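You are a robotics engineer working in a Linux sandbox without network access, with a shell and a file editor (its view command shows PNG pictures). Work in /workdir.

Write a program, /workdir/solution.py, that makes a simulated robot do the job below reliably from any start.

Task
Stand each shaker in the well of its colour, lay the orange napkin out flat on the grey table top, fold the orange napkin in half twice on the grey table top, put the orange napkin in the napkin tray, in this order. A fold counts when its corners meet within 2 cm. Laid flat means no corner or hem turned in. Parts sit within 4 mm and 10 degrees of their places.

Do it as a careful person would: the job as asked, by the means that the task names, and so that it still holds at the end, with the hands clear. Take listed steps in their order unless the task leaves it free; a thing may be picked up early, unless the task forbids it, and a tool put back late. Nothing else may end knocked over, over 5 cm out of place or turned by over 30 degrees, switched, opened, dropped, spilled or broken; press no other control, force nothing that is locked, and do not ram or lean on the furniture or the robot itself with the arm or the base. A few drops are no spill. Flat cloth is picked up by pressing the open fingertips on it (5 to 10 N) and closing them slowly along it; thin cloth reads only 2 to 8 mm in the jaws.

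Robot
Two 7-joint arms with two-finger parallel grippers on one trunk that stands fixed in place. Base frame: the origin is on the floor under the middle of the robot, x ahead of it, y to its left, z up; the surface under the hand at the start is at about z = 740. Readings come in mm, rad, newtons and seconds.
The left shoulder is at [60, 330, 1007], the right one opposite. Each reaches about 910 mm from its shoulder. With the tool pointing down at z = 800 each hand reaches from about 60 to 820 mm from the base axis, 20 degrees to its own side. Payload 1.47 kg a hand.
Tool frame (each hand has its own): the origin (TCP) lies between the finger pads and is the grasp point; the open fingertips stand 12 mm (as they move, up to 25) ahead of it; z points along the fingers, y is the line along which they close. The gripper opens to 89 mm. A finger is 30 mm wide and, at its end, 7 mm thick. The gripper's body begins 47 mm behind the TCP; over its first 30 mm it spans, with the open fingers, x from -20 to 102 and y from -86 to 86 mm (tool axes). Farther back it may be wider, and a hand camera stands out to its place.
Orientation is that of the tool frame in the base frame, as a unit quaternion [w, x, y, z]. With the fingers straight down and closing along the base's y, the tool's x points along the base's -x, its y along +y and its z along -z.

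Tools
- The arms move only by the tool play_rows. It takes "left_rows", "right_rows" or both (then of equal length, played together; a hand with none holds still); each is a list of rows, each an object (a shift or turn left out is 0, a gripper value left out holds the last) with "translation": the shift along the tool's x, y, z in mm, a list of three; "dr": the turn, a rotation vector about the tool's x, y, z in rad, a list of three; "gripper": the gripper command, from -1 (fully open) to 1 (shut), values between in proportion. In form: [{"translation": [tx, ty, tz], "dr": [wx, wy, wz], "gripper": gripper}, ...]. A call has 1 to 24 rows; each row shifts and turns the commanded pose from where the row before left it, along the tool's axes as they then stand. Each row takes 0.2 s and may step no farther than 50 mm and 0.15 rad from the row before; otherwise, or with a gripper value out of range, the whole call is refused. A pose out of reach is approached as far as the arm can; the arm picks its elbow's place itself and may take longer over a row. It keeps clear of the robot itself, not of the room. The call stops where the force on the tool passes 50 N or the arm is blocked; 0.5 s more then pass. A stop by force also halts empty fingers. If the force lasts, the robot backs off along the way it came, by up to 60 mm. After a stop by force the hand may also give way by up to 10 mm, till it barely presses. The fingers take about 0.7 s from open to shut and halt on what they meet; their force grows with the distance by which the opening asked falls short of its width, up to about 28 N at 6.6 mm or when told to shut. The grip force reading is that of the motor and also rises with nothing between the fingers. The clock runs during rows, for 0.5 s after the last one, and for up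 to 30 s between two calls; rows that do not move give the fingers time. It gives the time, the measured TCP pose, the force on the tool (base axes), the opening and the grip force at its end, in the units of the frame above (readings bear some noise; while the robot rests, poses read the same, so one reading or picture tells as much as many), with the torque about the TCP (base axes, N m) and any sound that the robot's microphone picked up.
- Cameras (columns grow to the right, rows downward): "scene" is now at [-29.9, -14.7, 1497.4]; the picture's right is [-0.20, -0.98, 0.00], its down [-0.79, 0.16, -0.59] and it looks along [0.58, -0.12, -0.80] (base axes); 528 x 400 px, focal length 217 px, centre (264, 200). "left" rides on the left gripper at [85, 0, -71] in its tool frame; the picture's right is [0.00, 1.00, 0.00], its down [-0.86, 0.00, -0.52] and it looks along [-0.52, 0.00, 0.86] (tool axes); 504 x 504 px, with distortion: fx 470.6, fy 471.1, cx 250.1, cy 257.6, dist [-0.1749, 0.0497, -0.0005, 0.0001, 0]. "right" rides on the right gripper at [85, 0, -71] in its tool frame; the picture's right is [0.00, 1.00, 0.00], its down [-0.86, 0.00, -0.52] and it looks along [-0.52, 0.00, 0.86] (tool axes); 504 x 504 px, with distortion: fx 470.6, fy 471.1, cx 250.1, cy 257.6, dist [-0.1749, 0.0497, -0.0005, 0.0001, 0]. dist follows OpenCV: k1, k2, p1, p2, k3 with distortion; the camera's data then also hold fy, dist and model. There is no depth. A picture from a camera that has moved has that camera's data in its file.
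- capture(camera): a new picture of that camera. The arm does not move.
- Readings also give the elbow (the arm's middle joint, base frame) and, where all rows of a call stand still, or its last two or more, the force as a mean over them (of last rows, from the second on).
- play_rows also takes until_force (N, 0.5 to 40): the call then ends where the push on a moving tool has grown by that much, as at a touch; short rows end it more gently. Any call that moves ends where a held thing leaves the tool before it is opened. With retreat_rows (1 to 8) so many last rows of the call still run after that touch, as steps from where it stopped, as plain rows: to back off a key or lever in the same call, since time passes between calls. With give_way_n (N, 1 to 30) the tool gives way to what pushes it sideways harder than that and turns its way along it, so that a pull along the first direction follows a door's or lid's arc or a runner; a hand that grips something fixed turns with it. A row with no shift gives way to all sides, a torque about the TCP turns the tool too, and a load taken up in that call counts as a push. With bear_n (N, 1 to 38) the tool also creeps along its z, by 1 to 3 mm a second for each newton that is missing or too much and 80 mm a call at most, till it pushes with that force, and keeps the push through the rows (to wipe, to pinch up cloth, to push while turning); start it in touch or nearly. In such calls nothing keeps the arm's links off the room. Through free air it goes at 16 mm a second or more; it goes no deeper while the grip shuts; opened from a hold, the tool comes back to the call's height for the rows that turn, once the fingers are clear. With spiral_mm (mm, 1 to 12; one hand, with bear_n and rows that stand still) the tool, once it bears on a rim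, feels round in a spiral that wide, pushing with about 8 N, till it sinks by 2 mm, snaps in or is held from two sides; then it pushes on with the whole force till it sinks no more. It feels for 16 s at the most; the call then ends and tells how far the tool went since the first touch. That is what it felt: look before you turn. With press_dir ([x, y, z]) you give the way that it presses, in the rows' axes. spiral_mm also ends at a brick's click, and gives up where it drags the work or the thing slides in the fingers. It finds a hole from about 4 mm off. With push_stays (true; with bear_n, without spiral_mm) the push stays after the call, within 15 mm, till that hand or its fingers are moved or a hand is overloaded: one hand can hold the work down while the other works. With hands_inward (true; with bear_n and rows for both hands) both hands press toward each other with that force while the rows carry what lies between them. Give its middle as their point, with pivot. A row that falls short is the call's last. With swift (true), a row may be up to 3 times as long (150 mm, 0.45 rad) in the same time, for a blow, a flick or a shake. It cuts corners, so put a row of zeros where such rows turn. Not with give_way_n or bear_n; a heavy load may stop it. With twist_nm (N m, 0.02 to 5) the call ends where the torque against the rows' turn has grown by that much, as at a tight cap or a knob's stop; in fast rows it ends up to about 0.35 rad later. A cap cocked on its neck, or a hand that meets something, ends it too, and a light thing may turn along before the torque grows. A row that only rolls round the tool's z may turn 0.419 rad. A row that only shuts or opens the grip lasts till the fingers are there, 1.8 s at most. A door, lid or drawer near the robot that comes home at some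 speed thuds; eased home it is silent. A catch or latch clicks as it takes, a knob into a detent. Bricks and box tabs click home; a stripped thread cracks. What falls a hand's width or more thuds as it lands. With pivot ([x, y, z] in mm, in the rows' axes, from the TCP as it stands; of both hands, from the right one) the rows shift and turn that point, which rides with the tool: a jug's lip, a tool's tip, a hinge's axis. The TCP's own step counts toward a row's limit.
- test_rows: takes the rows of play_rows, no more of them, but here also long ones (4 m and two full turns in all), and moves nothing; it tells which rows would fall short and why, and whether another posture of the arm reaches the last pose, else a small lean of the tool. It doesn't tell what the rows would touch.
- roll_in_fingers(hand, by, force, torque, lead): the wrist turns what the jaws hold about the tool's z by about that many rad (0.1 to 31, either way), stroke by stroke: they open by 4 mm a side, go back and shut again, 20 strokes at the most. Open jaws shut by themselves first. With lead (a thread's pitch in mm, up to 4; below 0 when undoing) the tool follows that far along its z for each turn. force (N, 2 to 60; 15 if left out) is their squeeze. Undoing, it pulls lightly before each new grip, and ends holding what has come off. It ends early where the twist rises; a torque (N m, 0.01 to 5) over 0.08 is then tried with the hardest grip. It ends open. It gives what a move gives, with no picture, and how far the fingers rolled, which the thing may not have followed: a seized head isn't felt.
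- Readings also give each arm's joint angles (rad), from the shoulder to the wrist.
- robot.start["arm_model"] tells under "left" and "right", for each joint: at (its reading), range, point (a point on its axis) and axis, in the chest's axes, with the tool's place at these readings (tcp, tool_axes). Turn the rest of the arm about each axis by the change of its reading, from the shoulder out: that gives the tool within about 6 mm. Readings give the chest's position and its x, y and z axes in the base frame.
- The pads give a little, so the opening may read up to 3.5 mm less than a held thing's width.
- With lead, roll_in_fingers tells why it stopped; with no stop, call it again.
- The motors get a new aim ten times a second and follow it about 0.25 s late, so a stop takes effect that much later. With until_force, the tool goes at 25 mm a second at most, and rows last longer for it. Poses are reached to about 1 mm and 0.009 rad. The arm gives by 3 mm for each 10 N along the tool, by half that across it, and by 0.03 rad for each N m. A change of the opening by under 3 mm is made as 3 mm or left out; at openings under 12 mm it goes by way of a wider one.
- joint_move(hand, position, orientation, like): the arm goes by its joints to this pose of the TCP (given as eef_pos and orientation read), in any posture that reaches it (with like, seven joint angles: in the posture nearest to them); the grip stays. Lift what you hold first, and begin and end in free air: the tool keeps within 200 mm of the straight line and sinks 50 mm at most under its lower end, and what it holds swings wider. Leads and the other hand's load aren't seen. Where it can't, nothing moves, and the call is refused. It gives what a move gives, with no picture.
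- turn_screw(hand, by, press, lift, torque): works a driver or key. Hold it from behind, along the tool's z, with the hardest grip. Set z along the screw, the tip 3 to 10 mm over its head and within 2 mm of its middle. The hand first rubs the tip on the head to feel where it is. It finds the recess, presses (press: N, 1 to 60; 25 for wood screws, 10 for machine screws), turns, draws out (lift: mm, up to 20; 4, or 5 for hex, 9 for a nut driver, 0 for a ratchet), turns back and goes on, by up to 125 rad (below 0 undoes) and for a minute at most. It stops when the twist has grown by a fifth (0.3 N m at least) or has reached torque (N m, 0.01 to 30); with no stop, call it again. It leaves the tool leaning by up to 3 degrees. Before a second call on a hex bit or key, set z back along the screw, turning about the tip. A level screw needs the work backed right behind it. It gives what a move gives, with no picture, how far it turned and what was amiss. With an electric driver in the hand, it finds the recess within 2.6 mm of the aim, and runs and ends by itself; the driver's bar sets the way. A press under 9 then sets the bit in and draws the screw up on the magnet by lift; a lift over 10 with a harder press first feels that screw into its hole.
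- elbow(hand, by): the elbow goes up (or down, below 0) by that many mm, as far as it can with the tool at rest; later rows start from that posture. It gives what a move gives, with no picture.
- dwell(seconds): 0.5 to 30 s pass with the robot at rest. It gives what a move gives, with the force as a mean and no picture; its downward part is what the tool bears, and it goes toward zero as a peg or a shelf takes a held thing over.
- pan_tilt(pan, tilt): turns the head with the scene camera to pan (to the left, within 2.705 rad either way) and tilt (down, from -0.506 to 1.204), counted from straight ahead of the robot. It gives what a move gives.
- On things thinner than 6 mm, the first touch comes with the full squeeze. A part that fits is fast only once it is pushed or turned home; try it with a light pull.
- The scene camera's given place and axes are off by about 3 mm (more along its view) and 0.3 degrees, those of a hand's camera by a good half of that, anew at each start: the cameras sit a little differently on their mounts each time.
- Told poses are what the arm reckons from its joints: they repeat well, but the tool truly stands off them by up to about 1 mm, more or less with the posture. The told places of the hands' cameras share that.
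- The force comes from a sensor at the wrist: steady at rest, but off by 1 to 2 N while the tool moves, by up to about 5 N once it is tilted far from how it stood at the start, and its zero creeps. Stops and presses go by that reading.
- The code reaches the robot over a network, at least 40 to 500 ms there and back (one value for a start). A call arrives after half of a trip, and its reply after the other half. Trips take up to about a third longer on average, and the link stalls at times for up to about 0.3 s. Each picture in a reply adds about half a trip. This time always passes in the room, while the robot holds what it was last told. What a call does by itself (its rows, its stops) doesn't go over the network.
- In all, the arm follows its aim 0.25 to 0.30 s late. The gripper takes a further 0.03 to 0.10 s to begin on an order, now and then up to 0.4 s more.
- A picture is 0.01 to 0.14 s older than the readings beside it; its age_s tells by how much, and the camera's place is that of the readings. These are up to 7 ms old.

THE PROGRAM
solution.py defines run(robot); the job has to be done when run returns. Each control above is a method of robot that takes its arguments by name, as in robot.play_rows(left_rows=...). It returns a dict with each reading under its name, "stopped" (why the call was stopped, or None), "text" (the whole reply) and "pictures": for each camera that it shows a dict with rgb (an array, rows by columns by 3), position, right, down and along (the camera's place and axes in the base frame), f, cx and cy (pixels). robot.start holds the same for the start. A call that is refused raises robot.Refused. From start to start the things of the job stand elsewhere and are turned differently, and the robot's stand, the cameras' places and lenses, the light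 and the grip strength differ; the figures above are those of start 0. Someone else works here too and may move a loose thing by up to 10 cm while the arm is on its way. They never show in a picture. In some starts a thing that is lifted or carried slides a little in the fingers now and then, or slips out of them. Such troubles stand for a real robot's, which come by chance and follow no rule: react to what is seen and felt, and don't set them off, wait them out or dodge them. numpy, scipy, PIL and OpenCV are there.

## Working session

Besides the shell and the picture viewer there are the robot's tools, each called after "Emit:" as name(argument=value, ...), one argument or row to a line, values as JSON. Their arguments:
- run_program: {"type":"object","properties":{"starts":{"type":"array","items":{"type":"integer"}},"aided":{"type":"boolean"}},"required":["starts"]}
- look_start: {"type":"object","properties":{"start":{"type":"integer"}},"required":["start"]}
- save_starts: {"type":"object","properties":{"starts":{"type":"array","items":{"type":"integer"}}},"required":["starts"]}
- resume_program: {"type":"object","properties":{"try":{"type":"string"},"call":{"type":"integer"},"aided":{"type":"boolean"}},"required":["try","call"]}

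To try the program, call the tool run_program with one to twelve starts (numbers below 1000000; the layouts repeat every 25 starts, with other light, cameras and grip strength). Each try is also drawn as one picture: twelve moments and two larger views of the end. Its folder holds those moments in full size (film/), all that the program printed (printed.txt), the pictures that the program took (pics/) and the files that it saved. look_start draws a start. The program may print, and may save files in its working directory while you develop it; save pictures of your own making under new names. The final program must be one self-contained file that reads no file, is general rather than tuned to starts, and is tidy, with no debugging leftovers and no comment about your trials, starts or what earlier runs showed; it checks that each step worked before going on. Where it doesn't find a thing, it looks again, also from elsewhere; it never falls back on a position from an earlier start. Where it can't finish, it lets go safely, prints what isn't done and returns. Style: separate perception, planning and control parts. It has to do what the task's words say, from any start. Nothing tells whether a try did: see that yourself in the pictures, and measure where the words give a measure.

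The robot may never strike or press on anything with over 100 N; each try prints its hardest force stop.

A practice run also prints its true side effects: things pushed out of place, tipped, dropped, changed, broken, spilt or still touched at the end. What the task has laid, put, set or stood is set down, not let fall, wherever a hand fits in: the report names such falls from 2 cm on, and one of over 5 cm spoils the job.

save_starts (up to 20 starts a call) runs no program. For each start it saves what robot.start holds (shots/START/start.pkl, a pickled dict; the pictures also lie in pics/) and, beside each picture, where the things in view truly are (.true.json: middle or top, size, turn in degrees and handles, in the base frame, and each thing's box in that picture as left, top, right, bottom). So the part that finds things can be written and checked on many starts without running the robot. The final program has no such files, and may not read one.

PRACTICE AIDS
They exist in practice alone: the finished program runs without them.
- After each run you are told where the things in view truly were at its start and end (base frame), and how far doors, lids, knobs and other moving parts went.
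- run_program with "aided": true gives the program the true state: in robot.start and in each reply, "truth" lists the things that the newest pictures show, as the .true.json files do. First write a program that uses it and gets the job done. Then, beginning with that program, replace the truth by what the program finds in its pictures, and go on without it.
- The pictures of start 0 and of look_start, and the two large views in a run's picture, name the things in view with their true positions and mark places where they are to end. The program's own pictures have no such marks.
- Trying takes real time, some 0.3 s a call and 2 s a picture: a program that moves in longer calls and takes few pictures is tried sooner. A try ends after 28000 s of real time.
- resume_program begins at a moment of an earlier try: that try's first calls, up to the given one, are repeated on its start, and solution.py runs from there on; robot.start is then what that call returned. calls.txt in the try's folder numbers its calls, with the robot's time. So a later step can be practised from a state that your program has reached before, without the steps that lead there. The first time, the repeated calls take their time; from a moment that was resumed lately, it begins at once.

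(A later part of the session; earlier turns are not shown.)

```bash
cd /workdir; ls; wc -l src/*.py exp/*.py; cat build.sh; cat src/a_head.py; cat src/b_percep.py
```

```text
__pycache__
build.sh
camlib.py
exp
lg.sh
m0.png
m1.png
m2.png
mont.py
offl.py
pics
r.png
runs
shots
show.py
solution.py
src
src_bak1
src_bak2
start0
t1.py
t10.py
t11.py
t2.py
t3.py
t4.py
t5.py
t6.py
t7.py
t8.py
t9.py
   223 src/a_head.py
   351 src/b_percep.py
   154 src/c_napkin.py
   272 src/d_plan.py
   215 src/e_clothplan.py
   199 src/f_control.py
   236 src/g_shakers.py
   255 src/h_cloth.py
   112 src/lib0.py
   102 exp/cl.py
    95 exp/dbg.py
    26 exp/e1.py
    21 exp/e10.py
    23 exp/e11.py
    53 exp/e12.py
    40 exp/e13.py
    30 exp/e2.py
    14 exp/e3.py
    12 exp/e4.py
    27 exp/e5.py
    19 exp/e6.py
    25 exp/e7.py
    22 exp/e8.py
    11 exp/e9.py
    18 exp/r1.py
  2555 total
#!/bin/bash
cd /workdir; cat src/[a-y]_*.py "$@" > solution.py; python3 -m py_compile solution.py; date
"""Stand the shakers in their wells, spread the napkin, fold it twice and lay it in the tray.

Lengths are in mm, angles in rad, forces in N; places are in the base frame unless named otherwise.
The file has five parts: geometry, perception, planning, control and the job's steps.
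"""
import copy
import math
from dataclasses import dataclass, field, replace
from functools import lru_cache
from itertools import permutations, product, zip_longest

import cv2
import numpy as np
from scipy import ndimage
from scipy.optimize import linear_sum_assignment
from scipy.spatial import KDTree
from scipy.spatial.transform import Rotation

HANDS = ("left", "right")
TABLE_Z = 740.0

COLOURS = ("red", "yellow", "green", "black", "blue")   # the wells' order along the stand
SHAKER_RADIUS, SHAKER_HEIGHT = 18.0, 64.0
CAP_HOLE_CIRCLE = 8.0                                   # radius on which six of a cap's seven holes lie
FILLING_SIZE, FILLING_OFFSET = (50.0, 34.0), 5.0        # the filling's middle lies this far toward the foot
STAND_SIZE = (288.0, 60.0)
STAND_TOP = TABLE_Z + 22.0
WELL_PITCH, WELL_RADIUS, RING_RADIUS = 56.0, 19.0, 25.3
WELL_FLOOR = TABLE_Z + 8.0
TRAY_SIZE = (196.0, 196.0)
TRAY_RIM, TRAY_FLOOR = TABLE_Z + 24.0, TABLE_Z + 5.0
NAPKIN_SIDE = 273.0

FULL_GAP = 89.0
CAMERA_IN_TOOL = np.array([85.0, 0.0, -71.0])
CAMERA_PITCH = 0.546                                    # at this tilt of the tool its camera looks straight down
UP = np.array([0.0, 0.0, 1.0])


class Trouble(Exception):
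    """A step did not work out as planned."""


# ======================================================================================================
# Geometry
# ======================================================================================================

def norm(v):
    return float(np.linalg.norm(v))


def unit(v):
    v = np.asarray(v, float)
    return v / (np.linalg.norm(v) + 1e-12)


def heading(angle):
    return np.array([math.cos(angle), math.sin(angle)])


def azimuth(v):
    return math.atan2(v[1], v[0])


def left_of(v):
    return np.array([-v[1], v[0]])


def wrap(angle, period=2 * math.pi):
    return (angle + period / 2) % period - period / 2


def at_height(xy, z):
    """Points of the plan, given a height."""
    xy = np.asarray(xy, float)[..., :2]
    return np.concatenate([xy, np.full(xy.shape[:-1] + (1,), float(z))], axis=-1)


def turn_matrix(vector):
    return Rotation.from_rotvec(vector).as_matrix()


def turn_vector(matrix):
    return Rotation.from_matrix(matrix).as_rotvec()


def tool_frame(yaw, tilt=0.0):
    """Tool axes with the fingers down and the camera's side toward yaw; tilt swings the tips toward yaw."""
    out = at_height(heading(yaw), 0.0)
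    z = out * math.sin(tilt) - UP * math.cos(tilt)
    x = out * math.cos(tilt) + UP * math.sin(tilt)
    return np.column_stack([x, np.cross(z, x), z])


def leaned(frame, toward, angle):
    """The frame with the tool's back end leaned toward a direction of the plan."""
    return turn_matrix(angle * at_height(left_of(unit(toward)), 0.0)) @ frame


def closing_yaw(direction, near):
    """Of the two yaws at which the fingers close along this direction, the one nearest to a given yaw."""
    return near + wrap(azimuth(direction) + math.pi / 2 - near, math.pi)


def fingertip_pose(xy, height, frame):
    """The tool pose that has the shut fingers' tips at this height over the table."""
    return at_height(xy, TABLE_Z + height) - tip_length(0.0) * frame[:, 2], frame


def camera_pose(place, yaw=0.0, tilt=CAMERA_PITCH):
    """The tool pose that brings the hand's camera to this place."""
    frame = tool_frame(yaw, tilt)
    return np.asarray(place, float) - frame @ CAMERA_IN_TOOL, frame


def tip_length(gap):
    """How far the fingertips stand ahead of the TCP; the fingers swing on links."""
    return math.sqrt(61.6 ** 2 - (gap / 2 - 6.0) ** 2) - 36.1


def gripper_boxes(gap):
    """The gripper as boxes (low corner, high corner) in the tool frame; the fingers' boxes come first."""
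    tip, inner = tip_length(gap), gap / 2
    elbow_y, elbow_z = np.interp(gap, [0, 44, 89], [54, 73, 87]), np.interp(gap, [0, 44, 89], [-35, -46, -64])
    half = [((-16, inner, tip - 9), (16, inner + 7.5, tip)),
            ((-16, inner, tip - 40), (16, inner + 14.5, tip - 8)),
            ((-16, inner + 1, -50), (16, inner + 17, tip - 40)),
            ((-16, max(inner - 10, 0), -50), (16, inner + 1, tip - 50))]
    for share in (0.33, 0.66, 1.0):
        y = inner + 17 + share * (elbow_y - inner - 17)
        z = tip - 44 + (share - 0.33) * (elbow_z - tip + 44)
        half.append(((-9, y - 16, z - 22), (9, y, z)))
    boxes = []
    for low, high in half:
        boxes += [(low, high), ((low[0], -high[1], low[2]), (high[0], -low[1], high[2]))]
    boxes += [((-26, -53, -100), (26, 53, -47)), ((-38, -50, -250), (38, 50, -100)),
              ((-58, -16, -121), (-30, 16, -79)), ((72, -14, -101), (109, 14, -64))]
    return [(np.array(low, float), np.array(high, float)) for low, high in boxes]


@dataclass
class Slab:
    """An upright box on the table, such as the stand or the tray."""
    centre: np.ndarray
    yaw: float
    size: tuple
    top: float

    def point(self, along, across=0.0):
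        axis = heading(self.yaw)
        return self.centre + along * axis + across * left_of(axis)

    def outline(self):
        """Points all round its edge."""
        shares = np.linspace(-0.5, 0.5, 17)
        return np.array([self.point(*np.multiply(pair, self.size)) for share in shares for end in (-0.5, 0.5)
                         for pair in ((share, end), (end, share))])

    def moved(self, shift, turn):
        return replace(self, centre=self.centre + shift, yaw=self.yaw + turn)

    def distance(self, xy):
        """Signed distance in the plan from the outline."""
        axis = heading(self.yaw)
        offset = np.asarray(xy)[..., :2] - self.centre
        over = np.abs(np.stack([offset @ axis, offset @ left_of(axis)], -1)) - np.array(self.size) / 2
        return np.linalg.norm(np.maximum(over, 0), axis=-1) + np.minimum(over.max(-1), 0)


@dataclass
class Quad:
    """A four-sided outline in the plan; its corners run anticlockwise, side k from corner k to corner k + 1."""
    corners: np.ndarray

    @property
    def centre(self):
        return self.corners.mean(0)

    @property
    def sides(self):
        return np.roll(self.corners, -1, 0) - self.corners

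    @property
    def lengths(self):
        return np.linalg.norm(self.sides, axis=1)

    def facing(self, direction):
        """The same outline, numbered so that side 0 is the one that faces this direction."""
        first = np.argmax([-left_of(unit(side)) @ direction for side in self.sides])
        return Quad(np.roll(self.corners, -first, 0))

    def diagonal(self, k):
        """The direction in which corner k points."""
        return unit(self.corners[k] - self.corners[k - 2])


def well_of(stand, colour):
    return stand.point((COLOURS.index(colour) - 2) * WELL_PITCH)


class Grid:
    """A raster over the plan; rows run along x and columns along y."""

    def __init__(self, low, high, step):
        self.low, self.step = np.array(low, float), float(step)
        axes = [np.arange(a, b + step / 2, step) for a, b in zip(low, high)]
        self.xy = np.stack(np.meshgrid(*axes, indexing="ij"), -1)
        self.shape = self.xy.shape[:2]

    @classmethod
    def around(cls, centre, half, step):
        return cls(np.asarray(centre)[:2] - half, np.asarray(centre)[:2] + half, step)

    def place(self, cells):
        return self.low + np.asarray(cells, float) * self.step

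    def read(self, layer, xy, order=1):
        """The layer's values at points of the plan; zero outside the raster."""
        cells = (np.asarray(xy, float)[..., :2] - self.low) / self.step
        values = ndimage.map_coordinates(layer.astype(np.float32), cells.reshape(-1, 2).T, order=order)
        return values.reshape(cells.shape[:-1])


# ======================================================================================================
# Perception
# ======================================================================================================

SURVEY_GRID = Grid((130, -700), (1120, 560), 2.0)
HUE_BANDS = {"red": (-20, 10), "yellow": (40, 62), "green": (80, 150), "blue": (198, 240)}
PAINT = {"red": (0.62, 0.20, 0.17), "yellow": (0.76, 0.62, 0.20), "green": (0.27, 0.45, 0.23),
         "black": (0.20, 0.20, 0.20), "blue": (0.21, 0.36, 0.58), "wood": (0.62, 0.43, 0.25)}


class Picture:
    """A camera's picture with its geometry; a hand's own fingers are masked."""

    def __init__(self, data, tool=None, gap=FULL_GAP):
        self.rgb = np.asarray(data["rgb"], np.float32) / 255.0
        self.place = np.array(data["position"], float)
        self.axes = np.array([data["right"], data["down"], data["along"]], float)
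        self.focal = np.array([data["f"], data.get("fy", data["f"])], float)
        self.centre = np.array([data["cx"], data["cy"]], float)
        self.lens = np.array(data.get("dist", np.zeros(5)), float)
        self.clear = np.ones(self.rgb.shape[:2], np.uint8)
        if tool is not None:
            self._mask_fingers(*tool, gap)

    def _mask_fingers(self, position, frame, gap):
        for low, high in gripper_boxes(gap)[:6]:
            corners = np.array(np.meshgrid(*zip(low - 1.0, high + 1.0))).reshape(3, -1).T
            pixels = self.project(position + corners @ frame.T)
            cv2.fillConvexPoly(self.clear, cv2.convexHull(pixels.astype(np.int32)), 0)

    def project(self, points):
        local = (np.asarray(points, float) - self.place) @ self.axes.T
        x, y = np.moveaxis(np.clip(local[..., :2] / np.maximum(local[..., 2:], 1.0), -3, 3), -1, 0)
        k1, k2, p1, p2, k3 = self.lens
        r2 = x * x + y * y
        gain = 1 + r2 * (k1 + r2 * (k2 + r2 * k3))
        bent = np.stack([x * gain + 2 * p1 * x * y + p2 * (r2 + 2 * x * x),
                         y * gain + p1 * (r2 + 2 * y * y) + 2 * p2 * x * y], -1)
        return bent * self.focal + self.centre

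    def sample(self, points):
        """The colours at an array of points (rows by columns by 3), and where they are in view."""
        pixels = self.project(points).astype(np.float32)
        colours = cv2.remap(self.rgb, pixels, None, cv2.INTER_LINEAR, borderMode=cv2.BORDER_REPLICATE)
        return colours, cv2.remap(self.clear, pixels, None, cv2.INTER_NEAREST) > 0

    def top_view(self, grid, z):
        return self.sample(at_height(grid.xy, z))

    def slide(self, point, z):
        """The point at height z on the same line of sight."""
        ray = np.asarray(point) - self.place
        return self.place + ray * ((z - self.place[2]) / ray[..., 2:])

    def seen_from(self, origin, axes):
        """The same picture, with its geometry given in another frame; axes holds that frame's axes as rows."""
        other = copy.copy(self)
        other.place, other.axes = axes @ (self.place - origin), self.axes @ axes.T
        return other

    def table_tint(self):
        """The colour that the grey table shows in this picture, with brightness 1."""
        colours, seen = self.top_view(Grid((340, -380), (900, 340), 8.0), TABLE_Z)
        colours = colours[seen]
        _, saturation, value = hsv(colours)
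        tint = np.median(colours[(saturation < 0.33) & (value > 0.2) & (value < 0.97)], axis=0)
        return tint / tint.mean()


def hsv(colours):
    """Hue (degrees, -60 to 300), saturation and value."""
    colours = np.asarray(colours, np.float32)
    converted = cv2.cvtColor(colours.reshape(-1, 1, 3), cv2.COLOR_RGB2HSV).reshape(colours.shape)
    return (converted[..., 0] + 60) % 360 - 60, converted[..., 1], converted[..., 2]


def paint_mask(colours, name):
    hue, saturation, value = hsv(colours)
    low, high = HUE_BANDS[name]
    return (hue > low) & (hue < high) & (saturation > 0.3) & (value > 0.08)


def wood_mask(colours):
    hue, saturation, _ = hsv(colours)
    return (hue > 24) & (hue < 42) & (saturation > 0.25)


def mosaic(pictures, grid, z):
    """A top view from several pictures; each cell comes from the camera most nearly above it."""
    colours = np.zeros(grid.shape + (3,), np.float32)
    best = np.full(grid.shape, np.inf)
    for picture in pictures:
        view, seen = picture.top_view(grid, z)
        slant = np.linalg.norm(grid.xy - picture.place[:2], axis=-1) / (picture.place[2] - z)
        better = seen & (slant < best)
        colours[better], best[better] = view[better], slant[better]
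    return colours, np.isfinite(best)


def peak_offset(score, row, column):
    """The offset of a peak from its cell, by a parabola along each axis."""
    if not (0 < row < score.shape[0] - 1 and 0 < column < score.shape[1] - 1):
        return np.zeros(2)
    before = np.array([score[row - 1, column], score[row, column - 1]])
    after = np.array([score[row + 1, column], score[row, column + 1]])
    return 0.5 * (after - before) / np.maximum(2 * score[row, column] - before - after, 1e-6)


# ---- shakers -----------------------------------------------------------------------------------------

def cap_holes(turn):
    return np.array([np.zeros(2)] + [CAP_HOLE_CIRCLE * heading(turn + k * math.pi / 3) for k in range(6)])


def find_caps(picture, grid, z, threshold=0.6):
    """Upright caps at about height z, known by their seven holes: a list of (score, centre, turn)."""
    colours, seen = picture.top_view(grid, z)
    blur = max(0.9, 1.1 * (picture.place[2] - z) / picture.focal[0])
    grey = np.log(colours.mean(-1) + 0.05)
    grey -= cv2.GaussianBlur(grey, (0, 0), 3.0 / grid.step)
    half = int(round(9.8 / grid.step))
    patch = Grid.around((0, 0), half * grid.step, grid.step).xy
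    turns = np.arange(8) * math.pi / 24
    scores = []
    for turn in turns:
        spots = np.exp(-((patch[:, :, None] - cap_holes(turn)) ** 2).sum(-1) / (2 * blur ** 2)).sum(-1)
        scores.append(np.pad(cv2.matchTemplate(grey, -spots.astype(np.float32), cv2.TM_CCOEFF_NORMED), half))
    score = np.max(scores, axis=0) * (ndimage.distance_transform_edt(seen) * grid.step > CAP_HOLE_CIRCLE + 1)
    peaks = (score > threshold) & (score == ndimage.maximum_filter(score, int(24 / grid.step)))
    return sorted(((float(score[r, c]), grid.place((r, c) + peak_offset(score, r, c)),
                    turns[np.argmax([s[r, c] for s in scores])]) for r, c in np.argwhere(peaks)),
                  key=lambda cap: -cap[0])


def measure_cap(picture, near, within):
    """A cap's centre in space from a close picture; its range follows from the size of the hole pattern."""
    caps = find_caps(picture, Grid.around(near, within + 12, 0.5), near[2], 0.45)
    if not caps:
        return None
    _, centre, turn = caps[0]
    holes = []
    for hole in centre + cap_holes(turn):
        for _ in range(3):
            patch = Grid.around(hole, 2.6, 0.2)
            grey = picture.top_view(patch, near[2])[0].mean(-1)
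            weight = np.maximum(0.75 * np.percentile(grey, 70) + 0.25 * grey.min() - grey, 0) + 1e-9
            hole = (patch.xy * weight[..., None]).sum((0, 1)) / weight.sum()
        holes.append(hole)
    centre = np.mean(holes, axis=0)
    size = np.linalg.norm(holes[1:] - centre, axis=1).mean() / CAP_HOLE_CIRCLE
    return picture.place + (at_height(centre, near[2]) - picture.place) / size


def body_colours(picture, cap, others):
    """The mean colour of the side that an upright shaker turns to the camera, and the weight of that view."""
    toward = picture.place - cap
    slant = norm(toward[:2]) / norm(toward)
    rim = np.array([cap[:2] + SHAKER_RADIUS * heading(azimuth(toward) + a) for a in np.linspace(-0.5, 0.5, 5)])
    points = np.array([at_height(rim, cap[2] - depth) for depth in np.linspace(21, 41, 6)])
    colours, seen = picture.sample(points)
    for other in others:
        for z in np.linspace(cap[2] - 41, other[2], 6):
            crossing = picture.slide(points, z)[..., :2]
            seen &= (np.linalg.norm(crossing - other[:2], axis=-1) > SHAKER_RADIUS + 3) | (points[..., 2] > z)
    if seen.mean() < 0.3 or slant < 0.25:
        return np.ones(3), 0.0
    return np.median(colours[seen], axis=0), seen.mean() * slant ** 2


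def colour_costs(colour):
    """How badly a shaker's colour fits each name of COLOURS."""
    hue, saturation, _ = (float(part[0]) for part in hsv([colour]))
    costs = []
    for name in COLOURS:
        if name == "black":
            costs.append(saturation - 0.2)
        else:
            off = math.radians(hue - float(hsv([PAINT[name]])[0][0]))
            costs.append(0.2 - saturation * (2 * math.exp(-(wrap(off) / 0.6) ** 2) - 1))
    return np.array(costs)


def name_shakers(pictures, caps, known):
    """Give the caps their colours' names; known tells where each colour has last stood."""
    costs = np.zeros((len(caps), len(COLOURS)))
    for index, cap in enumerate(caps):
        views = [body_colours(picture, cap, caps[:index] + caps[index + 1:]) for picture in pictures]
        costs[index] = sum(colour_costs(colour) * weight for colour, weight in views) / (sum(w for _, w in views) + 1e-3)
        costs[index] -= [name in known and norm(known[name][:2] - cap[:2]) < 12.0 for name in COLOURS]
    return {COLOURS[k]: caps[i] for i, k in zip(*linear_sum_assignment(costs)) if costs[i, k] < 0.5}


def standing_caps(pictures, table, stand):
    """The caps of all upright shakers in these pictures, each from the view most nearly above it."""
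    found = []
    for picture in pictures:
        for _, xy, _ in find_caps(picture, Grid.around(picture.place, 290, 0.8), TABLE_Z + SHAKER_HEIGHT, 0.65):
            cap = at_height(xy, TABLE_Z + SHAKER_HEIGHT)
            if stand.distance(cap) < 0:
                cap = picture.slide(cap, WELL_FLOOR + SHAKER_HEIGHT)
            if table.margin(cap) > 0:
                found.append((norm(cap[:2] - picture.place[:2]), cap))
    caps = []
    for _, cap in sorted(found, key=lambda entry: entry[0]):
        if all(norm(cap[:2] - other[:2]) > 25 for other in caps):
            caps.append(cap)
    return caps


def find_lying(pictures, colour, table, stand):
    """A shaker that lies on its side, known by its filling, or None. Which end is the cap is left open."""
    best_score, best = 0.5, None
    patch = Grid.around((0, 0), 45, 1.5).xy
    for picture in pictures:
        grid = Grid.around(picture.place, 300, 1.5)
        colours, seen = picture.top_view(grid, TABLE_Z + SHAKER_RADIUS)
        value = hsv(colours)[2]
        filling = value < 0.5 * np.median(value[seen]) if colour == "black" else paint_mask(colours, colour)
        on_stand = picture.slide(at_height(grid.xy, TABLE_Z + SHAKER_RADIUS), STAND_TOP)[..., :2]
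        filling &= seen & (np.linalg.norm(on_stand - well_of(stand, colour), axis=-1) > RING_RADIUS + 2)
        usable = ndimage.minimum_filter(seen, 45, mode="constant") & (table.margin(grid.xy) > 10)
        for yaw in np.radians(np.arange(0, 180, 4)):
            depth = Slab(np.zeros(2), yaw, FILLING_SIZE, 0.0).distance(patch)
            inside, around = depth < -1.0, (depth > 1.0) & (depth < 8.0)
            score = usable * cv2.filter2D(filling.astype(np.float32), -1, inside / inside.sum() - around / around.sum())
            if score.max() > best_score:
                best_score = score.max()
                centre = at_height(grid.place(np.unravel_index(score.argmax(), score.shape)), TABLE_Z + SHAKER_RADIUS)
                raised = picture.slide(centre, STAND_TOP + SHAKER_RADIUS)
                centre = raised if stand.distance(raised) < 0 else centre
                best = Slab(centre[:2], float(yaw), (SHAKER_HEIGHT + 10, 2 * SHAKER_RADIUS), centre[2] + SHAKER_RADIUS)
    return best


def lying_cap(picture, shaker):
    """The centre of the cap's face, if the picture shows one at the end to which this lying shaker points."""
    axis = at_height(heading(shaker.yaw), 0.0)
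    axes = np.array([UP, np.cross(axis, UP), axis])
    face = at_height(shaker.point(SHAKER_HEIGHT / 2), shaker.top - SHAKER_RADIUS)
    caps = find_caps(picture.seen_from(face, axes), Grid.around((0, 0), 28, 0.5), 0.0, 0.55)
    return picture.slide(face + caps[0][1] @ axes[:2], face[2])[:2] if caps else None


# ---- stand and tray ----------------------------------------------------------------------------------

def find_stand(pictures):
    """The stand, known by its row of coloured rings, or None."""
    grid = SURVEY_GRID
    colours, seen = mosaic(pictures, grid, STAND_TOP)
    radius = np.linalg.norm(Grid.around((0, 0), 26, grid.step).xy, axis=-1)
    ring = ((radius > WELL_RADIUS) & (radius < RING_RADIUS)).astype(np.float32)
    fits = {name: cv2.filter2D((paint_mask(colours, name) & seen).astype(np.float32), -1, ring / ring.sum())
            for name in HUE_BANDS}
    yaws = np.radians(np.arange(0, 360, 1.5))
    axes = np.stack([np.cos(yaws), np.sin(yaws)], -1)
    best_score, best = 1.3, None
    for anchor in ("yellow", "green", "blue"):
        fit = fits[anchor]
        for cell in np.argwhere((fit > 0.25) & (fit == ndimage.maximum_filter(fit, 9)))[:40]:
            centres = grid.place(cell) - axes * (COLOURS.index(anchor) - 2) * WELL_PITCH
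            each = np.array([grid.read(fits[name], centres + axes * (COLOURS.index(name) - 2) * WELL_PITCH)
                             for name in fits])
            score = np.sort(each, axis=0)[:-1].sum(0) + 0.5 * each.max(0)
            k = int(score.argmax())
            if score[k] > best_score:
                best_score, best = score[k], Slab(centres[k], float(yaws[k]), STAND_SIZE, STAND_TOP)
    return best


def measure_ring(picture, near, colour):
    """The centre of a well's ring from its outer edge, or None if too little of that is in view."""
    angles = np.linspace(0, 2 * math.pi, 90, endpoint=False)
    rays = np.stack([np.cos(angles), np.sin(angles)], -1)
    contrast = unit(np.subtract(PAINT["wood"], PAINT[colour]) - 0.5 * np.mean(np.subtract(PAINT["wood"], PAINT[colour])))
    centre = np.array(near[:2], float)
    for spread in (4.5, 2.5, 1.5):
        radii = RING_RADIUS + np.arange(-spread - 1, spread + 1.01, 0.25)
        colours, seen = picture.sample(at_height(centre + rays[:, None] * radii[:, None], STAND_TOP))
        slope = ndimage.gaussian_filter1d(colours @ contrast, 2.0, axis=1, order=1)[:, 4:-4]
        edge, strength = radii[4:-4][slope.argmax(1)], slope.max(1)
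        usable = seen.all(1) & (strength > 0.3 * np.percentile(strength, 80))
        terms = np.column_stack([rays, np.ones(len(rays))])
        fit = np.zeros(3)
        for scale in (spread, spread / 2, spread / 4, 0.4):
            weight = usable / (1 + ((edge - RING_RADIUS - terms @ fit) / scale) ** 2)
            fit = np.linalg.lstsq(np.vstack([terms * weight[:, None], [0, 0, 3.0]]),
                                  np.append((edge - RING_RADIUS) * weight, 0), rcond=None)[0]
        centre += fit[:2]
    agreeing = usable & (np.abs(edge - RING_RADIUS - terms @ fit) < 0.6)
    return centre if agreeing.mean() > 0.4 and abs(fit[2]) < 1.2 else None


def find_tray(pictures, table):
    """The tray, known as a wooden square with a rim that stands on the grey table, or None."""
    grid = SURVEY_GRID
    colours, seen = mosaic(pictures, grid, TRAY_RIM)
    wood = ndimage.binary_opening(wood_mask(colours) & seen & (table.margin(grid.xy) > 0), iterations=2)
    inner = cv2.distanceTransform(ndimage.binary_fill_holes(wood).astype(np.uint8), cv2.DIST_L2, 5) * grid.step
    labels, count = ndimage.label(inner > 0.3 * TRAY_SIZE[0])
    for label in range(1, count + 1):
        core = grid.xy[labels == label]
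        centre, size, degrees = cv2.minAreaRect(core.astype(np.float32))
        if max(abs(side - 0.4 * TRAY_SIZE[0]) for side in size) < 22:
            return Slab(np.array(centre), wrap(math.radians(degrees), math.pi / 2), TRAY_SIZE, TRAY_RIM)
    return None


# ---- table -------------------------------------------------------------------------------------------

@dataclass
class Table:
    """The grey top between its front and back edges; each is (inward normal, offset)."""
    front: tuple
    back: tuple

    def margin(self, xy):
        return np.min([np.asarray(xy)[..., :2] @ n - d for n, d in (self.front, self.back)], axis=0)


def find_table(pictures):
    """The table's edges: from the middle outward, the first long straight lines at which the grey top ends."""
    grid = SURVEY_GRID
    colours, seen = mosaic(pictures, grid, TABLE_Z)
    colours = cv2.GaussianBlur(colours, (0, 0), 0.8)
    _, saturation, value = hsv(colours)
    grey = seen & (saturation < 0.16) & (value > 0.5 * np.median(value[seen]))
    middle = np.array([600.0, -50.0])
    logs = np.log(colours + 0.02)

    def edge(sign, reach):
        inside, outside = (np.roll(logs, shift, 0) for shift in (2 * sign, -2 * sign))
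        change = outside - inside
        sharp = np.abs(change).max(-1) + 3 * np.ptp(change, axis=-1) > 0.2
        backed = np.roll(grey, 5 * sign, 0) & np.roll(grey, 12 * sign, 0) & np.roll(seen, -3 * sign, 0)
        points = grid.xy[sharp & backed] - middle
        bins = np.arange(reach[0], reach[1], 2.0)
        lines = []
        for skew in np.radians(np.arange(-12, 12.1, 0.5)):
            normal = sign * heading(skew)
            votes = ndimage.uniform_filter1d(np.histogram(points @ normal, bins)[0].astype(float), 3)
            lines += [(votes[k], normal, bins[k] + 1) for k in np.flatnonzero(votes > 30)]
        if not lines:
            raise Trouble("an edge of the table is not in view")
        most = max(votes for votes, _, _ in lines)
        nearest = min(offset for votes, _, offset in lines if votes > 0.6 * most)
        _, normal, offset = max((line for line in lines if line[2] < nearest + 10), key=lambda line: line[0])
        return -normal, float(-normal @ middle - offset)

    return Table(edge(-1, (200, 460)), edge(1, (220, 510)))
```

```bash
cd /workdir; cat src/c_napkin.py; cat src/d_plan.py
```

```text
# ---- napkin ------------------------------------------------------------------------------------------

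@dataclass
class Corner:
    """A sharp tip of the napkin's outline, so many mm along that outline."""
    tip: np.ndarray
    outward: np.ndarray
    quality: float
    along: int
    bared: float        # how far both hems run straight from the tip


def orange_mask(colours):
    hue, saturation, value = hsv(colours)
    return (hue > 6) & (hue < 25) & (saturation > 0.42) & (value > 0.06)


def fit_line(points):
    """A point and the direction of the straight line through these points, strays being left out."""
    weight = np.ones(len(points))
    for scale in (8.0, 4.0, 2.0, 2.0):
        middle = np.average(points, axis=0, weights=weight)
        way = np.linalg.svd((points - middle) * np.sqrt(weight)[:, None], full_matrices=False)[2][0]
        weight = 1 / (1 + ((points - middle) @ left_of(way) / scale) ** 2)
    return middle, way


def crossing_of(first, second):
    (a, u), (b, v) = first, second
    return a + u * np.linalg.lstsq(np.column_stack([u, -v]), b - a, rcond=None)[0][0]


class Napkin:
    """The napkin as one picture shows it from above."""

    def __init__(self, picture, grid, z=TABLE_Z + 1.5):
        self.grid = grid
        self.colours, seen = picture.top_view(grid, z)
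        mask = ndimage.binary_closing(orange_mask(self.colours) & seen, iterations=1)
        labels, count = ndimage.label(ndimage.binary_opening(mask, iterations=int(5 / grid.step)))
        sizes = np.bincount(labels.ravel())[1:] * grid.step ** 2
        if count == 0 or sizes.max() < 600:
            raise Trouble("the napkin is not in view")
        body = labels == 1 + sizes.argmax()
        self.mask = ndimage.binary_fill_holes(ndimage.binary_dilation(body, iterations=int(12 / grid.step), mask=mask))
        self.area = self.mask.sum() * grid.step ** 2
        self.centre = grid.xy[self.mask].mean(0)
        self.in_view = ndimage.minimum_filter(seen, int(12 / grid.step), mode="constant")
        self.cut_off = bool((self.mask & ~self.in_view).any())
        self.outline = self._outline()
        self.corners = self._corners()
        self.quad = self._quad()

    def _outline(self):
        """The outline, anticlockwise, with a point every mm."""
        contours, _ = cv2.findContours(self.mask.astype(np.uint8), cv2.RETR_EXTERNAL, cv2.CHAIN_APPROX_NONE)
        points = self.grid.place(max(contours, key=len)[:, 0, ::-1])
        points = ndimage.gaussian_filter1d(points, 1.0, axis=0, mode="wrap")
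        if cv2.contourArea(points.astype(np.float32), oriented=True) < 0:
            points = points[::-1]
        lengths = np.concatenate([[0], np.cumsum(np.linalg.norm(np.diff(points, axis=0), axis=1))])
        return np.column_stack([np.interp(np.arange(0, lengths[-1]), lengths, points[:, k]) for k in range(2)])

    def _corners(self):
        """Tips where two straight stretches of the outline meet; a fold is rounded and gets a low quality."""
        points = self.outline
        before, after = np.roll(points, 12, 0) - points, np.roll(points, -12, 0) - points
        opening = (np.arctan2(before[:, 1], before[:, 0]) - np.arctan2(after[:, 1], after[:, 0])) % (2 * math.pi)
        sharpest = (opening == ndimage.minimum_filter1d(opening, 21, mode="wrap")) & (opening < math.radians(132))
        corners = []
        for index in np.flatnonzero(sharpest):
            legs = [points[(index + sign * np.arange(4, 19)) % len(points)] for sign in (-1, 1)]
            lines = [(middle, way * np.sign(way @ (middle - points[index]))) for middle, way in map(fit_line, legs)]
            angle = math.acos(np.clip(lines[0][1] @ lines[1][1], -1, 1))
            tip = crossing_of(*lines)
            if math.radians(40) < angle < math.radians(135) and self.grid.read(self.in_view, tip, order=0):
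                bluntness = max(norm(tip - points[index]) * math.tan(angle / 2) - 1.5, 0)
                bend = max(np.abs((leg - middle) @ left_of(way)).max() for leg, (middle, way) in zip(legs, lines))
                quality = math.exp(-((angle - math.pi / 2) / 0.45) ** 2 - (bluntness / 1.8) ** 2 - max(bend - 0.4, 0) ** 2)
                strays = [np.abs((points[(index + sign * np.arange(4, 60)) % len(points)] - middle) @ left_of(way))
                          for sign, (middle, way) in zip((-1, 1), lines)]
                bared = 4.0 + np.argmax(np.append(np.maximum(*strays) > 5.0, True))
                corners.append(Corner(tip, -unit(lines[0][1] + lines[1][1]), quality, int(index), bared))
        return corners

    def _quad(self):
        """The four straight lines that follow the outline best, away from its corners."""
        box = cv2.boxPoints(cv2.minAreaRect(self.outline.astype(np.float32))).astype(float)
        box = Quad(box[np.argsort([azimuth(corner - box.mean(0)) for corner in box])])
        offsets = self.outline - box.corners[:, None]
        depths = np.array([offset @ left_of(unit(side)) for offset, side in zip(offsets, box.sides)])
        lines = []
        for k, side in enumerate(box.sides):
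            share = offsets[k] @ side / (side @ side)
            points = self.outline[(depths.argmin(0) == k) & (np.abs(share - 0.5) < 0.42)]
            lines.append(fit_line(points) if len(points) > 20 else (box.corners[k], unit(side)))
        return Quad(np.array([crossing_of(lines[k - 1], lines[k]) for k in range(4)]))

    def corner_gaps(self):
        """How far the cloth stays short of each corner of its quad."""
        return np.linalg.norm(self.outline - self.quad.corners[:, None], axis=-1).min(1)

    def raggedness(self):
        """How far the outline strays from its quad at the most, inward or outward."""
        depths = [(self.outline - corner) @ left_of(unit(side)) for corner, side in zip(self.quad.corners, self.quad.sides)]
        return float(np.abs(np.min(depths, axis=0)).max())

    def waviness(self, first, second):
        """How far the outline between two corners strays from the straight line."""
        hem = np.roll(self.outline, -first.along, 0)[:(second.along - first.along) % len(self.outline)]
        return float(np.abs((hem - first.tip) @ left_of(unit(second.tip - first.tip))).max())

    def is_unmoved(self, picture):
        """Whether a later picture, which may show only a part of it, agrees with this one."""
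        colours, seen = picture.top_view(self.grid, TABLE_Z + 2.0)
        seen &= np.linalg.norm(self.grid.xy - picture.place[:2], axis=-1) < 220.0
        orange = ndimage.binary_closing(orange_mask(colours), iterations=2)
        differs = ndimage.binary_opening((orange != self.mask) & seen & self.in_view, iterations=int(4 / self.grid.step))
        return differs.sum() * self.grid.step ** 2 < 500.0


def find_napkin(pictures):
    """The middle of the largest orange patch on the table, or None."""
    colours, seen = mosaic(pictures, SURVEY_GRID, TABLE_Z + 10)
    labels, count = ndimage.label(ndimage.binary_opening(orange_mask(colours) & seen, iterations=6))
    if count == 0:
        return None
    return SURVEY_GRID.xy[labels == 1 + np.bincount(labels.ravel())[1:].argmax()].mean(0)


def without_camera_error(quads, yaws):
    """A quad from two views at different yaws: the error of the camera's mount turns with the yaw and drops out."""
    first, second = quads[0], quads[1].facing(-left_of(quads[0].sides[0]))
    seen = [quad.centre @ [1, 1j] for quad in (first, second)]
    turns = np.exp(1j * np.array(yaws))
    centre = (seen[0] * turns[1] - seen[1] * turns[0]) / (turns[1] - turns[0])
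    return Quad((first.corners - first.centre + second.corners - second.centre) / 2 + [centre.real, centre.imag])


def bare_table(pictures, table, slabs):
    """For each cell of the survey grid, how far it lies inside the table top that is bare but for the napkin."""
    grid = SURVEY_GRID
    colours, seen = mosaic(pictures, grid, TABLE_Z)
    colours = cv2.GaussianBlur(colours, (0, 0), 1.0)
    _, saturation, value = hsv(colours)
    grey = (saturation < 0.2) & (value > 0.35 * np.median(value[seen]))
    cloth = ndimage.binary_fill_holes(ndimage.binary_opening(orange_mask(colours), iterations=3))
    taken = ndimage.binary_opening(seen & ~grey & ~ndimage.binary_dilation(cloth, iterations=8))
    taken |= ndimage.binary_opening(~seen, iterations=12) | (table.margin(grid.xy) < 0)
    for slab in slabs:
        taken |= slab.distance(grid.xy) < 2.0
    return (ndimage.distance_transform_edt(~taken) - ndimage.distance_transform_edt(taken)) * grid.step


# ======================================================================================================
# Planning
# ======================================================================================================

SHOULDERS = {"left": np.array([60.0, 330.0, 1007.0]), "right": np.array([60.0, -330.0, 1007.0])}
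SIDES = {"left": 1.0, "right": -1.0}
ARM_LENGTH, WRIST_OFFSET, WRIST_TO_TCP = 648.8, 76.0, 247.0
GRASP_DEPTH = 7.0                       # the TCP lies this far under a shaker's cap
PICK_GAP, RELEASE_GAP = 60.0, 44.0
LOOK_RISE = 70.0                        # a shaker is looked at from this far above the grasp
LOOK_BACK = 52.0                        # a well is looked at from this far before it
CARRY_LEVELS = (TRAY_RIM + 9.0, WELL_FLOOR + SHAKER_HEIGHT + 11.0)   # heights of a carried shaker's foot
TILTS = np.radians([20, 30, 38, 45, 52])
LYING_TILT = -0.44                      # of the tool as it takes a lying shaker; it then turns by a right angle
WIDE_GAP = 82.0


@dataclass
class World:
    """What is known of the things on the table."""
    table: Table = None
    stand: Slab = None
    tray: Slab = None
    bare: np.ndarray = None                             # see bare_table
    standing: dict = field(default_factory=dict)        # colour -> centre of the cap
    lying: dict = field(default_factory=dict)           # colour -> Slab
    stand_shifts: list = field(default_factory=list)    # the (shift, turn) of the stand that are yet to be undone
    napkin: np.ndarray = None                           # its middle
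    work_area: Slab = None                              # where it is spread; points away from the robot
    folds: int = 0                                      # made since it last lay flat

    def is_home(self, colour):
        cap = self.standing.get(colour)
        return cap is not None and norm(cap[:2] - well_of(self.stand, colour)) < 6.0

    def clearance(self, points, skip=()):
        """The least distance from these points to the wall and to anything that stands on the table."""
        xy, z = points[..., :2], points[..., 2]
        slabs = {"stand": self.stand, "tray": self.tray, **self.lying}
        columns = [(slab.distance(xy), slab.top) for name, slab in slabs.items() if slab and name not in skip]
        columns += [(np.linalg.norm(xy - cap[:2], axis=-1) - SHAKER_RADIUS, cap[2])
                    for name, cap in self.standing.items() if name not in skip]
        gaps = [np.hypot(np.maximum(side, 0), np.maximum(z - top, 0)) + np.minimum(np.maximum(side, z - top), 0)
                for side, top in columns]
        return float(np.min(gaps + [xy @ self.table.back[0] - self.table.back[1]]))


@lru_cache(maxsize=None)
def gripper_points(gap):
    """Points on the gripper's surface in the tool frame."""
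    clouds = []
    for low, high in gripper_boxes(gap):
        step = 6.0 if high[2] > -48 and high[1] - low[1] < 40 else 14.0
        cloud = np.stack(np.meshgrid(*[np.linspace(a, b, int((b - a) / step) + 2) for a, b in zip(low, high)]), -1)
        cloud = cloud.reshape(-1, 3)
        clouds.append(cloud[(np.isclose(cloud, low) | np.isclose(cloud, high)).any(1) & (cloud[:, 2] > -170)])
    return np.vstack(clouds)


def gripper_clearance(world, position, frame, gap, skip=()):
    return world.clearance(position + gripper_points(gap) @ frame.T, skip)


def reach_margin(hand, position, frame):
    """How much farther the arm could stretch at this pose."""
    to_shoulder = SHOULDERS[hand] - (position - WRIST_TO_TCP * frame[:, 2])
    along = to_shoulder @ frame[:, 2]
    return ARM_LENGTH - math.hypot(along, norm(to_shoulder - along * frame[:, 2]) - WRIST_OFFSET)


def outward_yaw(hand, xy):
    return azimuth(np.asarray(xy)[:2] - SHOULDERS[hand][:2])


def pose_cost(world, hand, position, frame, gap, skip, rise):
    """How awkward a pose is that is approached from above; infinite if it is out of reach or too tight."""
    margin = min(reach_margin(hand, position + lift * UP, frame) for lift in (0.0, rise))
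    if margin < 8.0:
        return math.inf
    room = gripper_clearance(world, position, frame, gap, skip)
    if room < 1.0:
        return math.inf
    swing = wrap(azimuth(frame[:, 0]) - outward_yaw(hand, position))
    return 0.5 * swing ** 2 + 3.0 * max(0.0, 1 - room / 10.0) ** 2 + 3.0 * max(0.0, 1 - margin / 40.0) ** 2


def shaker_rims(centre, axis):
    """Points on both rims of a shaker."""
    across = unit(np.cross(axis, (0.3, 0.5, 0.7)))
    return np.array([centre + end * SHAKER_HEIGHT * axis + SHAKER_RADIUS * turn_matrix(k * math.pi / 6 * axis) @ across
                     for end in (-0.5, 0.5) for k in range(12)])


def is_free(world, colour, poses, load, gap, room):
    """Whether the gripper and its load, points in the tool frame, keep this room on a way through these poses."""
    points = np.vstack([gripper_points(gap), load])
    for (start, frame), (end, last) in zip(poses, poses[1:]):
        turn = turn_vector(frame.T @ last)
        for share in np.linspace(0, 1, int(norm(end - start) / 10 + norm(turn) * 8) + 2):
            if world.clearance(start + share * (end - start) + points @ (frame @ turn_matrix(share * turn)).T, (colour,)) < room:
                return False
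    return True


def free_spots(world, near):
    """Bare places within easy reach of both hands, the nearest first."""
    spots = Grid((440, -180), (680, 180), 30.0).xy.reshape(-1, 2)
    spots = [spot for spot in spots[SURVEY_GRID.read(world.bare, spots) > 45.0]
             if norm(spot - world.napkin) > 170.0 and world.clearance(at_height(spot, TABLE_Z)) > 50.0]
    return sorted(spots, key=lambda spot: norm(spot - near))


# ---- standing shakers --------------------------------------------------------------------------------

def best_yaw(world, hand, cap, tilt, gap, skip):
    """The cheapest way to have the fingers round a shaker with its cap here: (cost, yaw)."""
    outward = outward_yaw(hand, cap)
    return min((pose_cost(world, hand, cap - GRASP_DEPTH * UP, tool_frame(yaw, tilt), gap, skip, LOOK_RISE), yaw)
               for yaw in outward + np.radians(np.arange(-70, 71, 10)))


@dataclass
class Transfer:
    """How one hand takes a standing shaker and sets it down."""
    cost: float
    hand: str
    tilt: float
    pick_yaw: float
    place_yaw: float
    target: np.ndarray      # where its cap is to be


def plan_transfer(world, colour, target):
    """The best transfer of a standing shaker to where its cap shall be, or None."""
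    best = None
    for hand, tilt in product(HANDS, TILTS):
        pick_cost, pick_yaw = best_yaw(world, hand, world.standing[colour], tilt, PICK_GAP, (colour,))
        place_cost, place_yaw = best_yaw(world, hand, target, tilt, RELEASE_GAP, (colour,))
        crossing = max(0.0, -SIDES[hand] * (world.standing[colour][1] + target[1]) / 2)
        cost = pick_cost + place_cost + 1.5 * tilt ** 2 + crossing / 100.0
        if cost < (best.cost if best else math.inf):
            best = Transfer(cost, hand, float(tilt), pick_yaw, place_yaw, target)
    return best


def plan_aside(world, colour):
    """A transfer of a standing shaker to a free spot of the table, or None."""
    spots = free_spots(world, world.standing[colour][:2])[:3]
    return next(filter(None, (plan_transfer(world, colour, at_height(spot, TABLE_Z + SHAKER_HEIGHT)) for spot in spots)), None)


def seated_cap(stand, colour):
    return at_height(well_of(stand, colour), WELL_FLOOR + SHAKER_HEIGHT)


def well_in_reach(stand, colour, margin=16.0):
    cap = seated_cap(stand, colour)
    return any(reach_margin(hand, cap - GRASP_DEPTH * UP, tool_frame(outward_yaw(hand, cap), TILTS[-1])) > margin
               for hand in HANDS)


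def plan_carry(world, colour, start, plan):
    """The lowest free way for a held shaker, as tool poses; the last but one is where its well is looked at."""
    before = plan.target[:2] - LOOK_BACK * heading(plan.place_yaw)
    side = left_of(unit(before - start[:2]))
    yaws = (plan.pick_yaw, (plan.pick_yaw + plan.place_yaw) / 2, plan.place_yaw, plan.place_yaw)
    ways = [[(at_height(xy, level + SHAKER_HEIGHT - GRASP_DEPTH), tool_frame(yaw, plan.tilt)) for xy, yaw in
             zip((start, (start[:2] + before) / 2 + bend * side, before, plan.target), yaws)]
            for level in CARRY_LEVELS for bend in (0, 40, -40, 80, -80)]
    load = shaker_rims((GRASP_DEPTH - SHAKER_HEIGHT / 2) * UP, UP) @ tool_frame(0.0, plan.tilt)
    return next((way for way in ways if is_free(world, colour, way, load, 2 * SHAKER_RADIUS, 8.0)), ways[5])


# ---- lying shakers -----------------------------------------------------------------------------------

@dataclass
class Carry:
    """How one hand takes a lying shaker: the first pose is the grasp, the last that at which it is set down."""
    hand: str
    width: float            # of the shaker between the fingers
    poses: list


def cap_ends(shaker):
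    """The two ways in which a lying shaker may point, each as a Slab that runs from foot to cap."""
    return [shaker.moved(FILLING_OFFSET * heading(shaker.yaw + flip), flip) for flip in (0.0, math.pi)]


def carry_options(world, colour, shaker, hand, grasp, width, tilts, end_height):
    """Free carries from this grasp to free spots; the tool goes from the first tilt to the second."""
    position, frame = grasp
    swing = wrap(azimuth(frame[:, 0]) - outward_yaw(hand, position))
    if abs(swing) > 2.75 or pose_cost(world, hand, position, frame, min(width + 24, WIDE_GAP), (colour,), LOOK_RISE) == math.inf:
        return
    centre = at_height(shaker.centre, shaker.top - SHAKER_RADIUS)
    offset = (centre - position) @ frame
    load = (shaker_rims(centre, at_height(heading(shaker.yaw), 0.0)) - position) @ frame
    for level, spot, aside in product((TABLE_Z + 62.0, TABLE_Z + 125.0), free_spots(world, shaker.centre), (0.0, 0.6, -0.6)):
        yaw = outward_yaw(hand, spot) + aside
        stops = [(at_height(shaker.centre, level), frame),
                 (at_height((shaker.centre + spot) / 2, level), tool_frame(yaw + (swing - aside) / 2, tilts[0] / 2)),
                 (at_height(spot, level), tool_frame(yaw)),
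                 (at_height(spot, TABLE_Z + 62.0), tool_frame(yaw, tilts[1])),
                 (at_height(spot, TABLE_Z + end_height), tool_frame(yaw, tilts[1]))]
        poses = [(place - axes @ offset, axes) for place, axes in stops]
        if is_free(world, colour, poses[::-1], load, width, 5.0):
            yield abs(swing), Carry(hand, width, [grasp] + poses)
            return


def plan_stand_up(world, colour, shaker):
    """Take a lying shaker from its cap's side and turn it upright; None if that cannot be done."""
    grasp = at_height(shaker.point(12.0), shaker.top - 4.0), tool_frame(shaker.yaw, LYING_TILT)
    options = [option for hand in HANDS for option in carry_options(
        world, colour, shaker, hand, grasp, 2 * SHAKER_RADIUS, (LYING_TILT, LYING_TILT + math.pi / 2), SHAKER_HEIGHT / 2)]
    return min(options, key=lambda option: option[0])[1] if options else None


def plan_relay(world, colour):
    """Take a lying shaker across or by its ends, and lay it down in the open; None if that cannot be done."""
    shaker = world.lying[colour]
    for tilt, quarter, hand in product((0.0, 0.35, 0.7), range(4), HANDS):
        frame = tool_frame(shaker.yaw + quarter * math.pi / 2, tilt)
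        width = SHAKER_HEIGHT if quarter % 2 else 2 * SHAKER_RADIUS
        grasp = at_height(shaker.centre, shaker.top - SHAKER_RADIUS) - (11.0 + 5.0 * tilt) * frame[:, 2], frame
        for swing, carry in carry_options(world, colour, shaker, hand, grasp, width, (tilt, tilt), SHAKER_RADIUS):
            if swing < 1.7:
                return carry
    return None


# ---- stand -------------------------------------------------------------------------------------------

def stand_and_load(world):
    return ("stand", *(colour for colour, cap in world.standing.items() if world.stand.distance(cap) < 0))


def stand_has_room(world, shift, turn):
    outline = np.vstack([world.stand.moved(share * shift, share * turn).outline() for share in (0.33, 0.66, 1.0)])
    fresh = outline[world.stand.distance(outline) > 20.0]
    return (world.clearance(at_height(outline, TABLE_Z), stand_and_load(world)) > 8.0
            and np.all(SURVEY_GRID.read(world.bare, fresh) > 0.0))


def plan_stand_grip(world, shift, turn):
    """The hand and its two poses that slide the stand by its near end, or None."""
    stand = world.stand
    flip = math.pi * (heading(stand.yaw) @ stand.centre < 0)
    options = []
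    for hand, tilt in product(HANDS, TILTS):
        height = TABLE_Z + 4.0 + tip_length(STAND_SIZE[1]) * math.cos(tilt) + 16.0 * math.sin(tilt)
        start, end = ((at_height(slab.centre - (STAND_SIZE[0] / 2 - 12.0) * heading(slab.yaw + flip), height),
                       tool_frame(slab.yaw + flip, tilt)) for slab in (stand, stand.moved(shift, turn)))
        cost = pose_cost(world, hand, *start, WIDE_GAP, ("stand",), LOOK_RISE)
        cost += pose_cost(world, hand, *end, WIDE_GAP, stand_and_load(world), LOOK_RISE)
        options.append((cost, hand, start, end))
    cost, *grip = min(options, key=lambda option: option[0])
    return grip if cost < math.inf else None


def plan_stand_shift(world):
    """The least (shift, turn) of the stand that brings its empty wells within reach, or None."""
    empty = [colour for colour in COLOURS if not world.is_home(colour)]
    shifts = product(Grid((-120, -100), (20, 100), 10.0).xy.reshape(-1, 2), np.radians(np.arange(-24, 25, 4)))
    for shift, turn in sorted(shifts, key=lambda pair: norm(pair[0]) + 100 * abs(pair[1])):
        moved = world.stand.moved(shift, turn)
        if (all(well_in_reach(moved, colour, 26.0) for colour in empty) and stand_has_room(world, shift, turn)
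                and plan_stand_grip(world, shift, turn)):
            return shift, float(turn)
    return None
```

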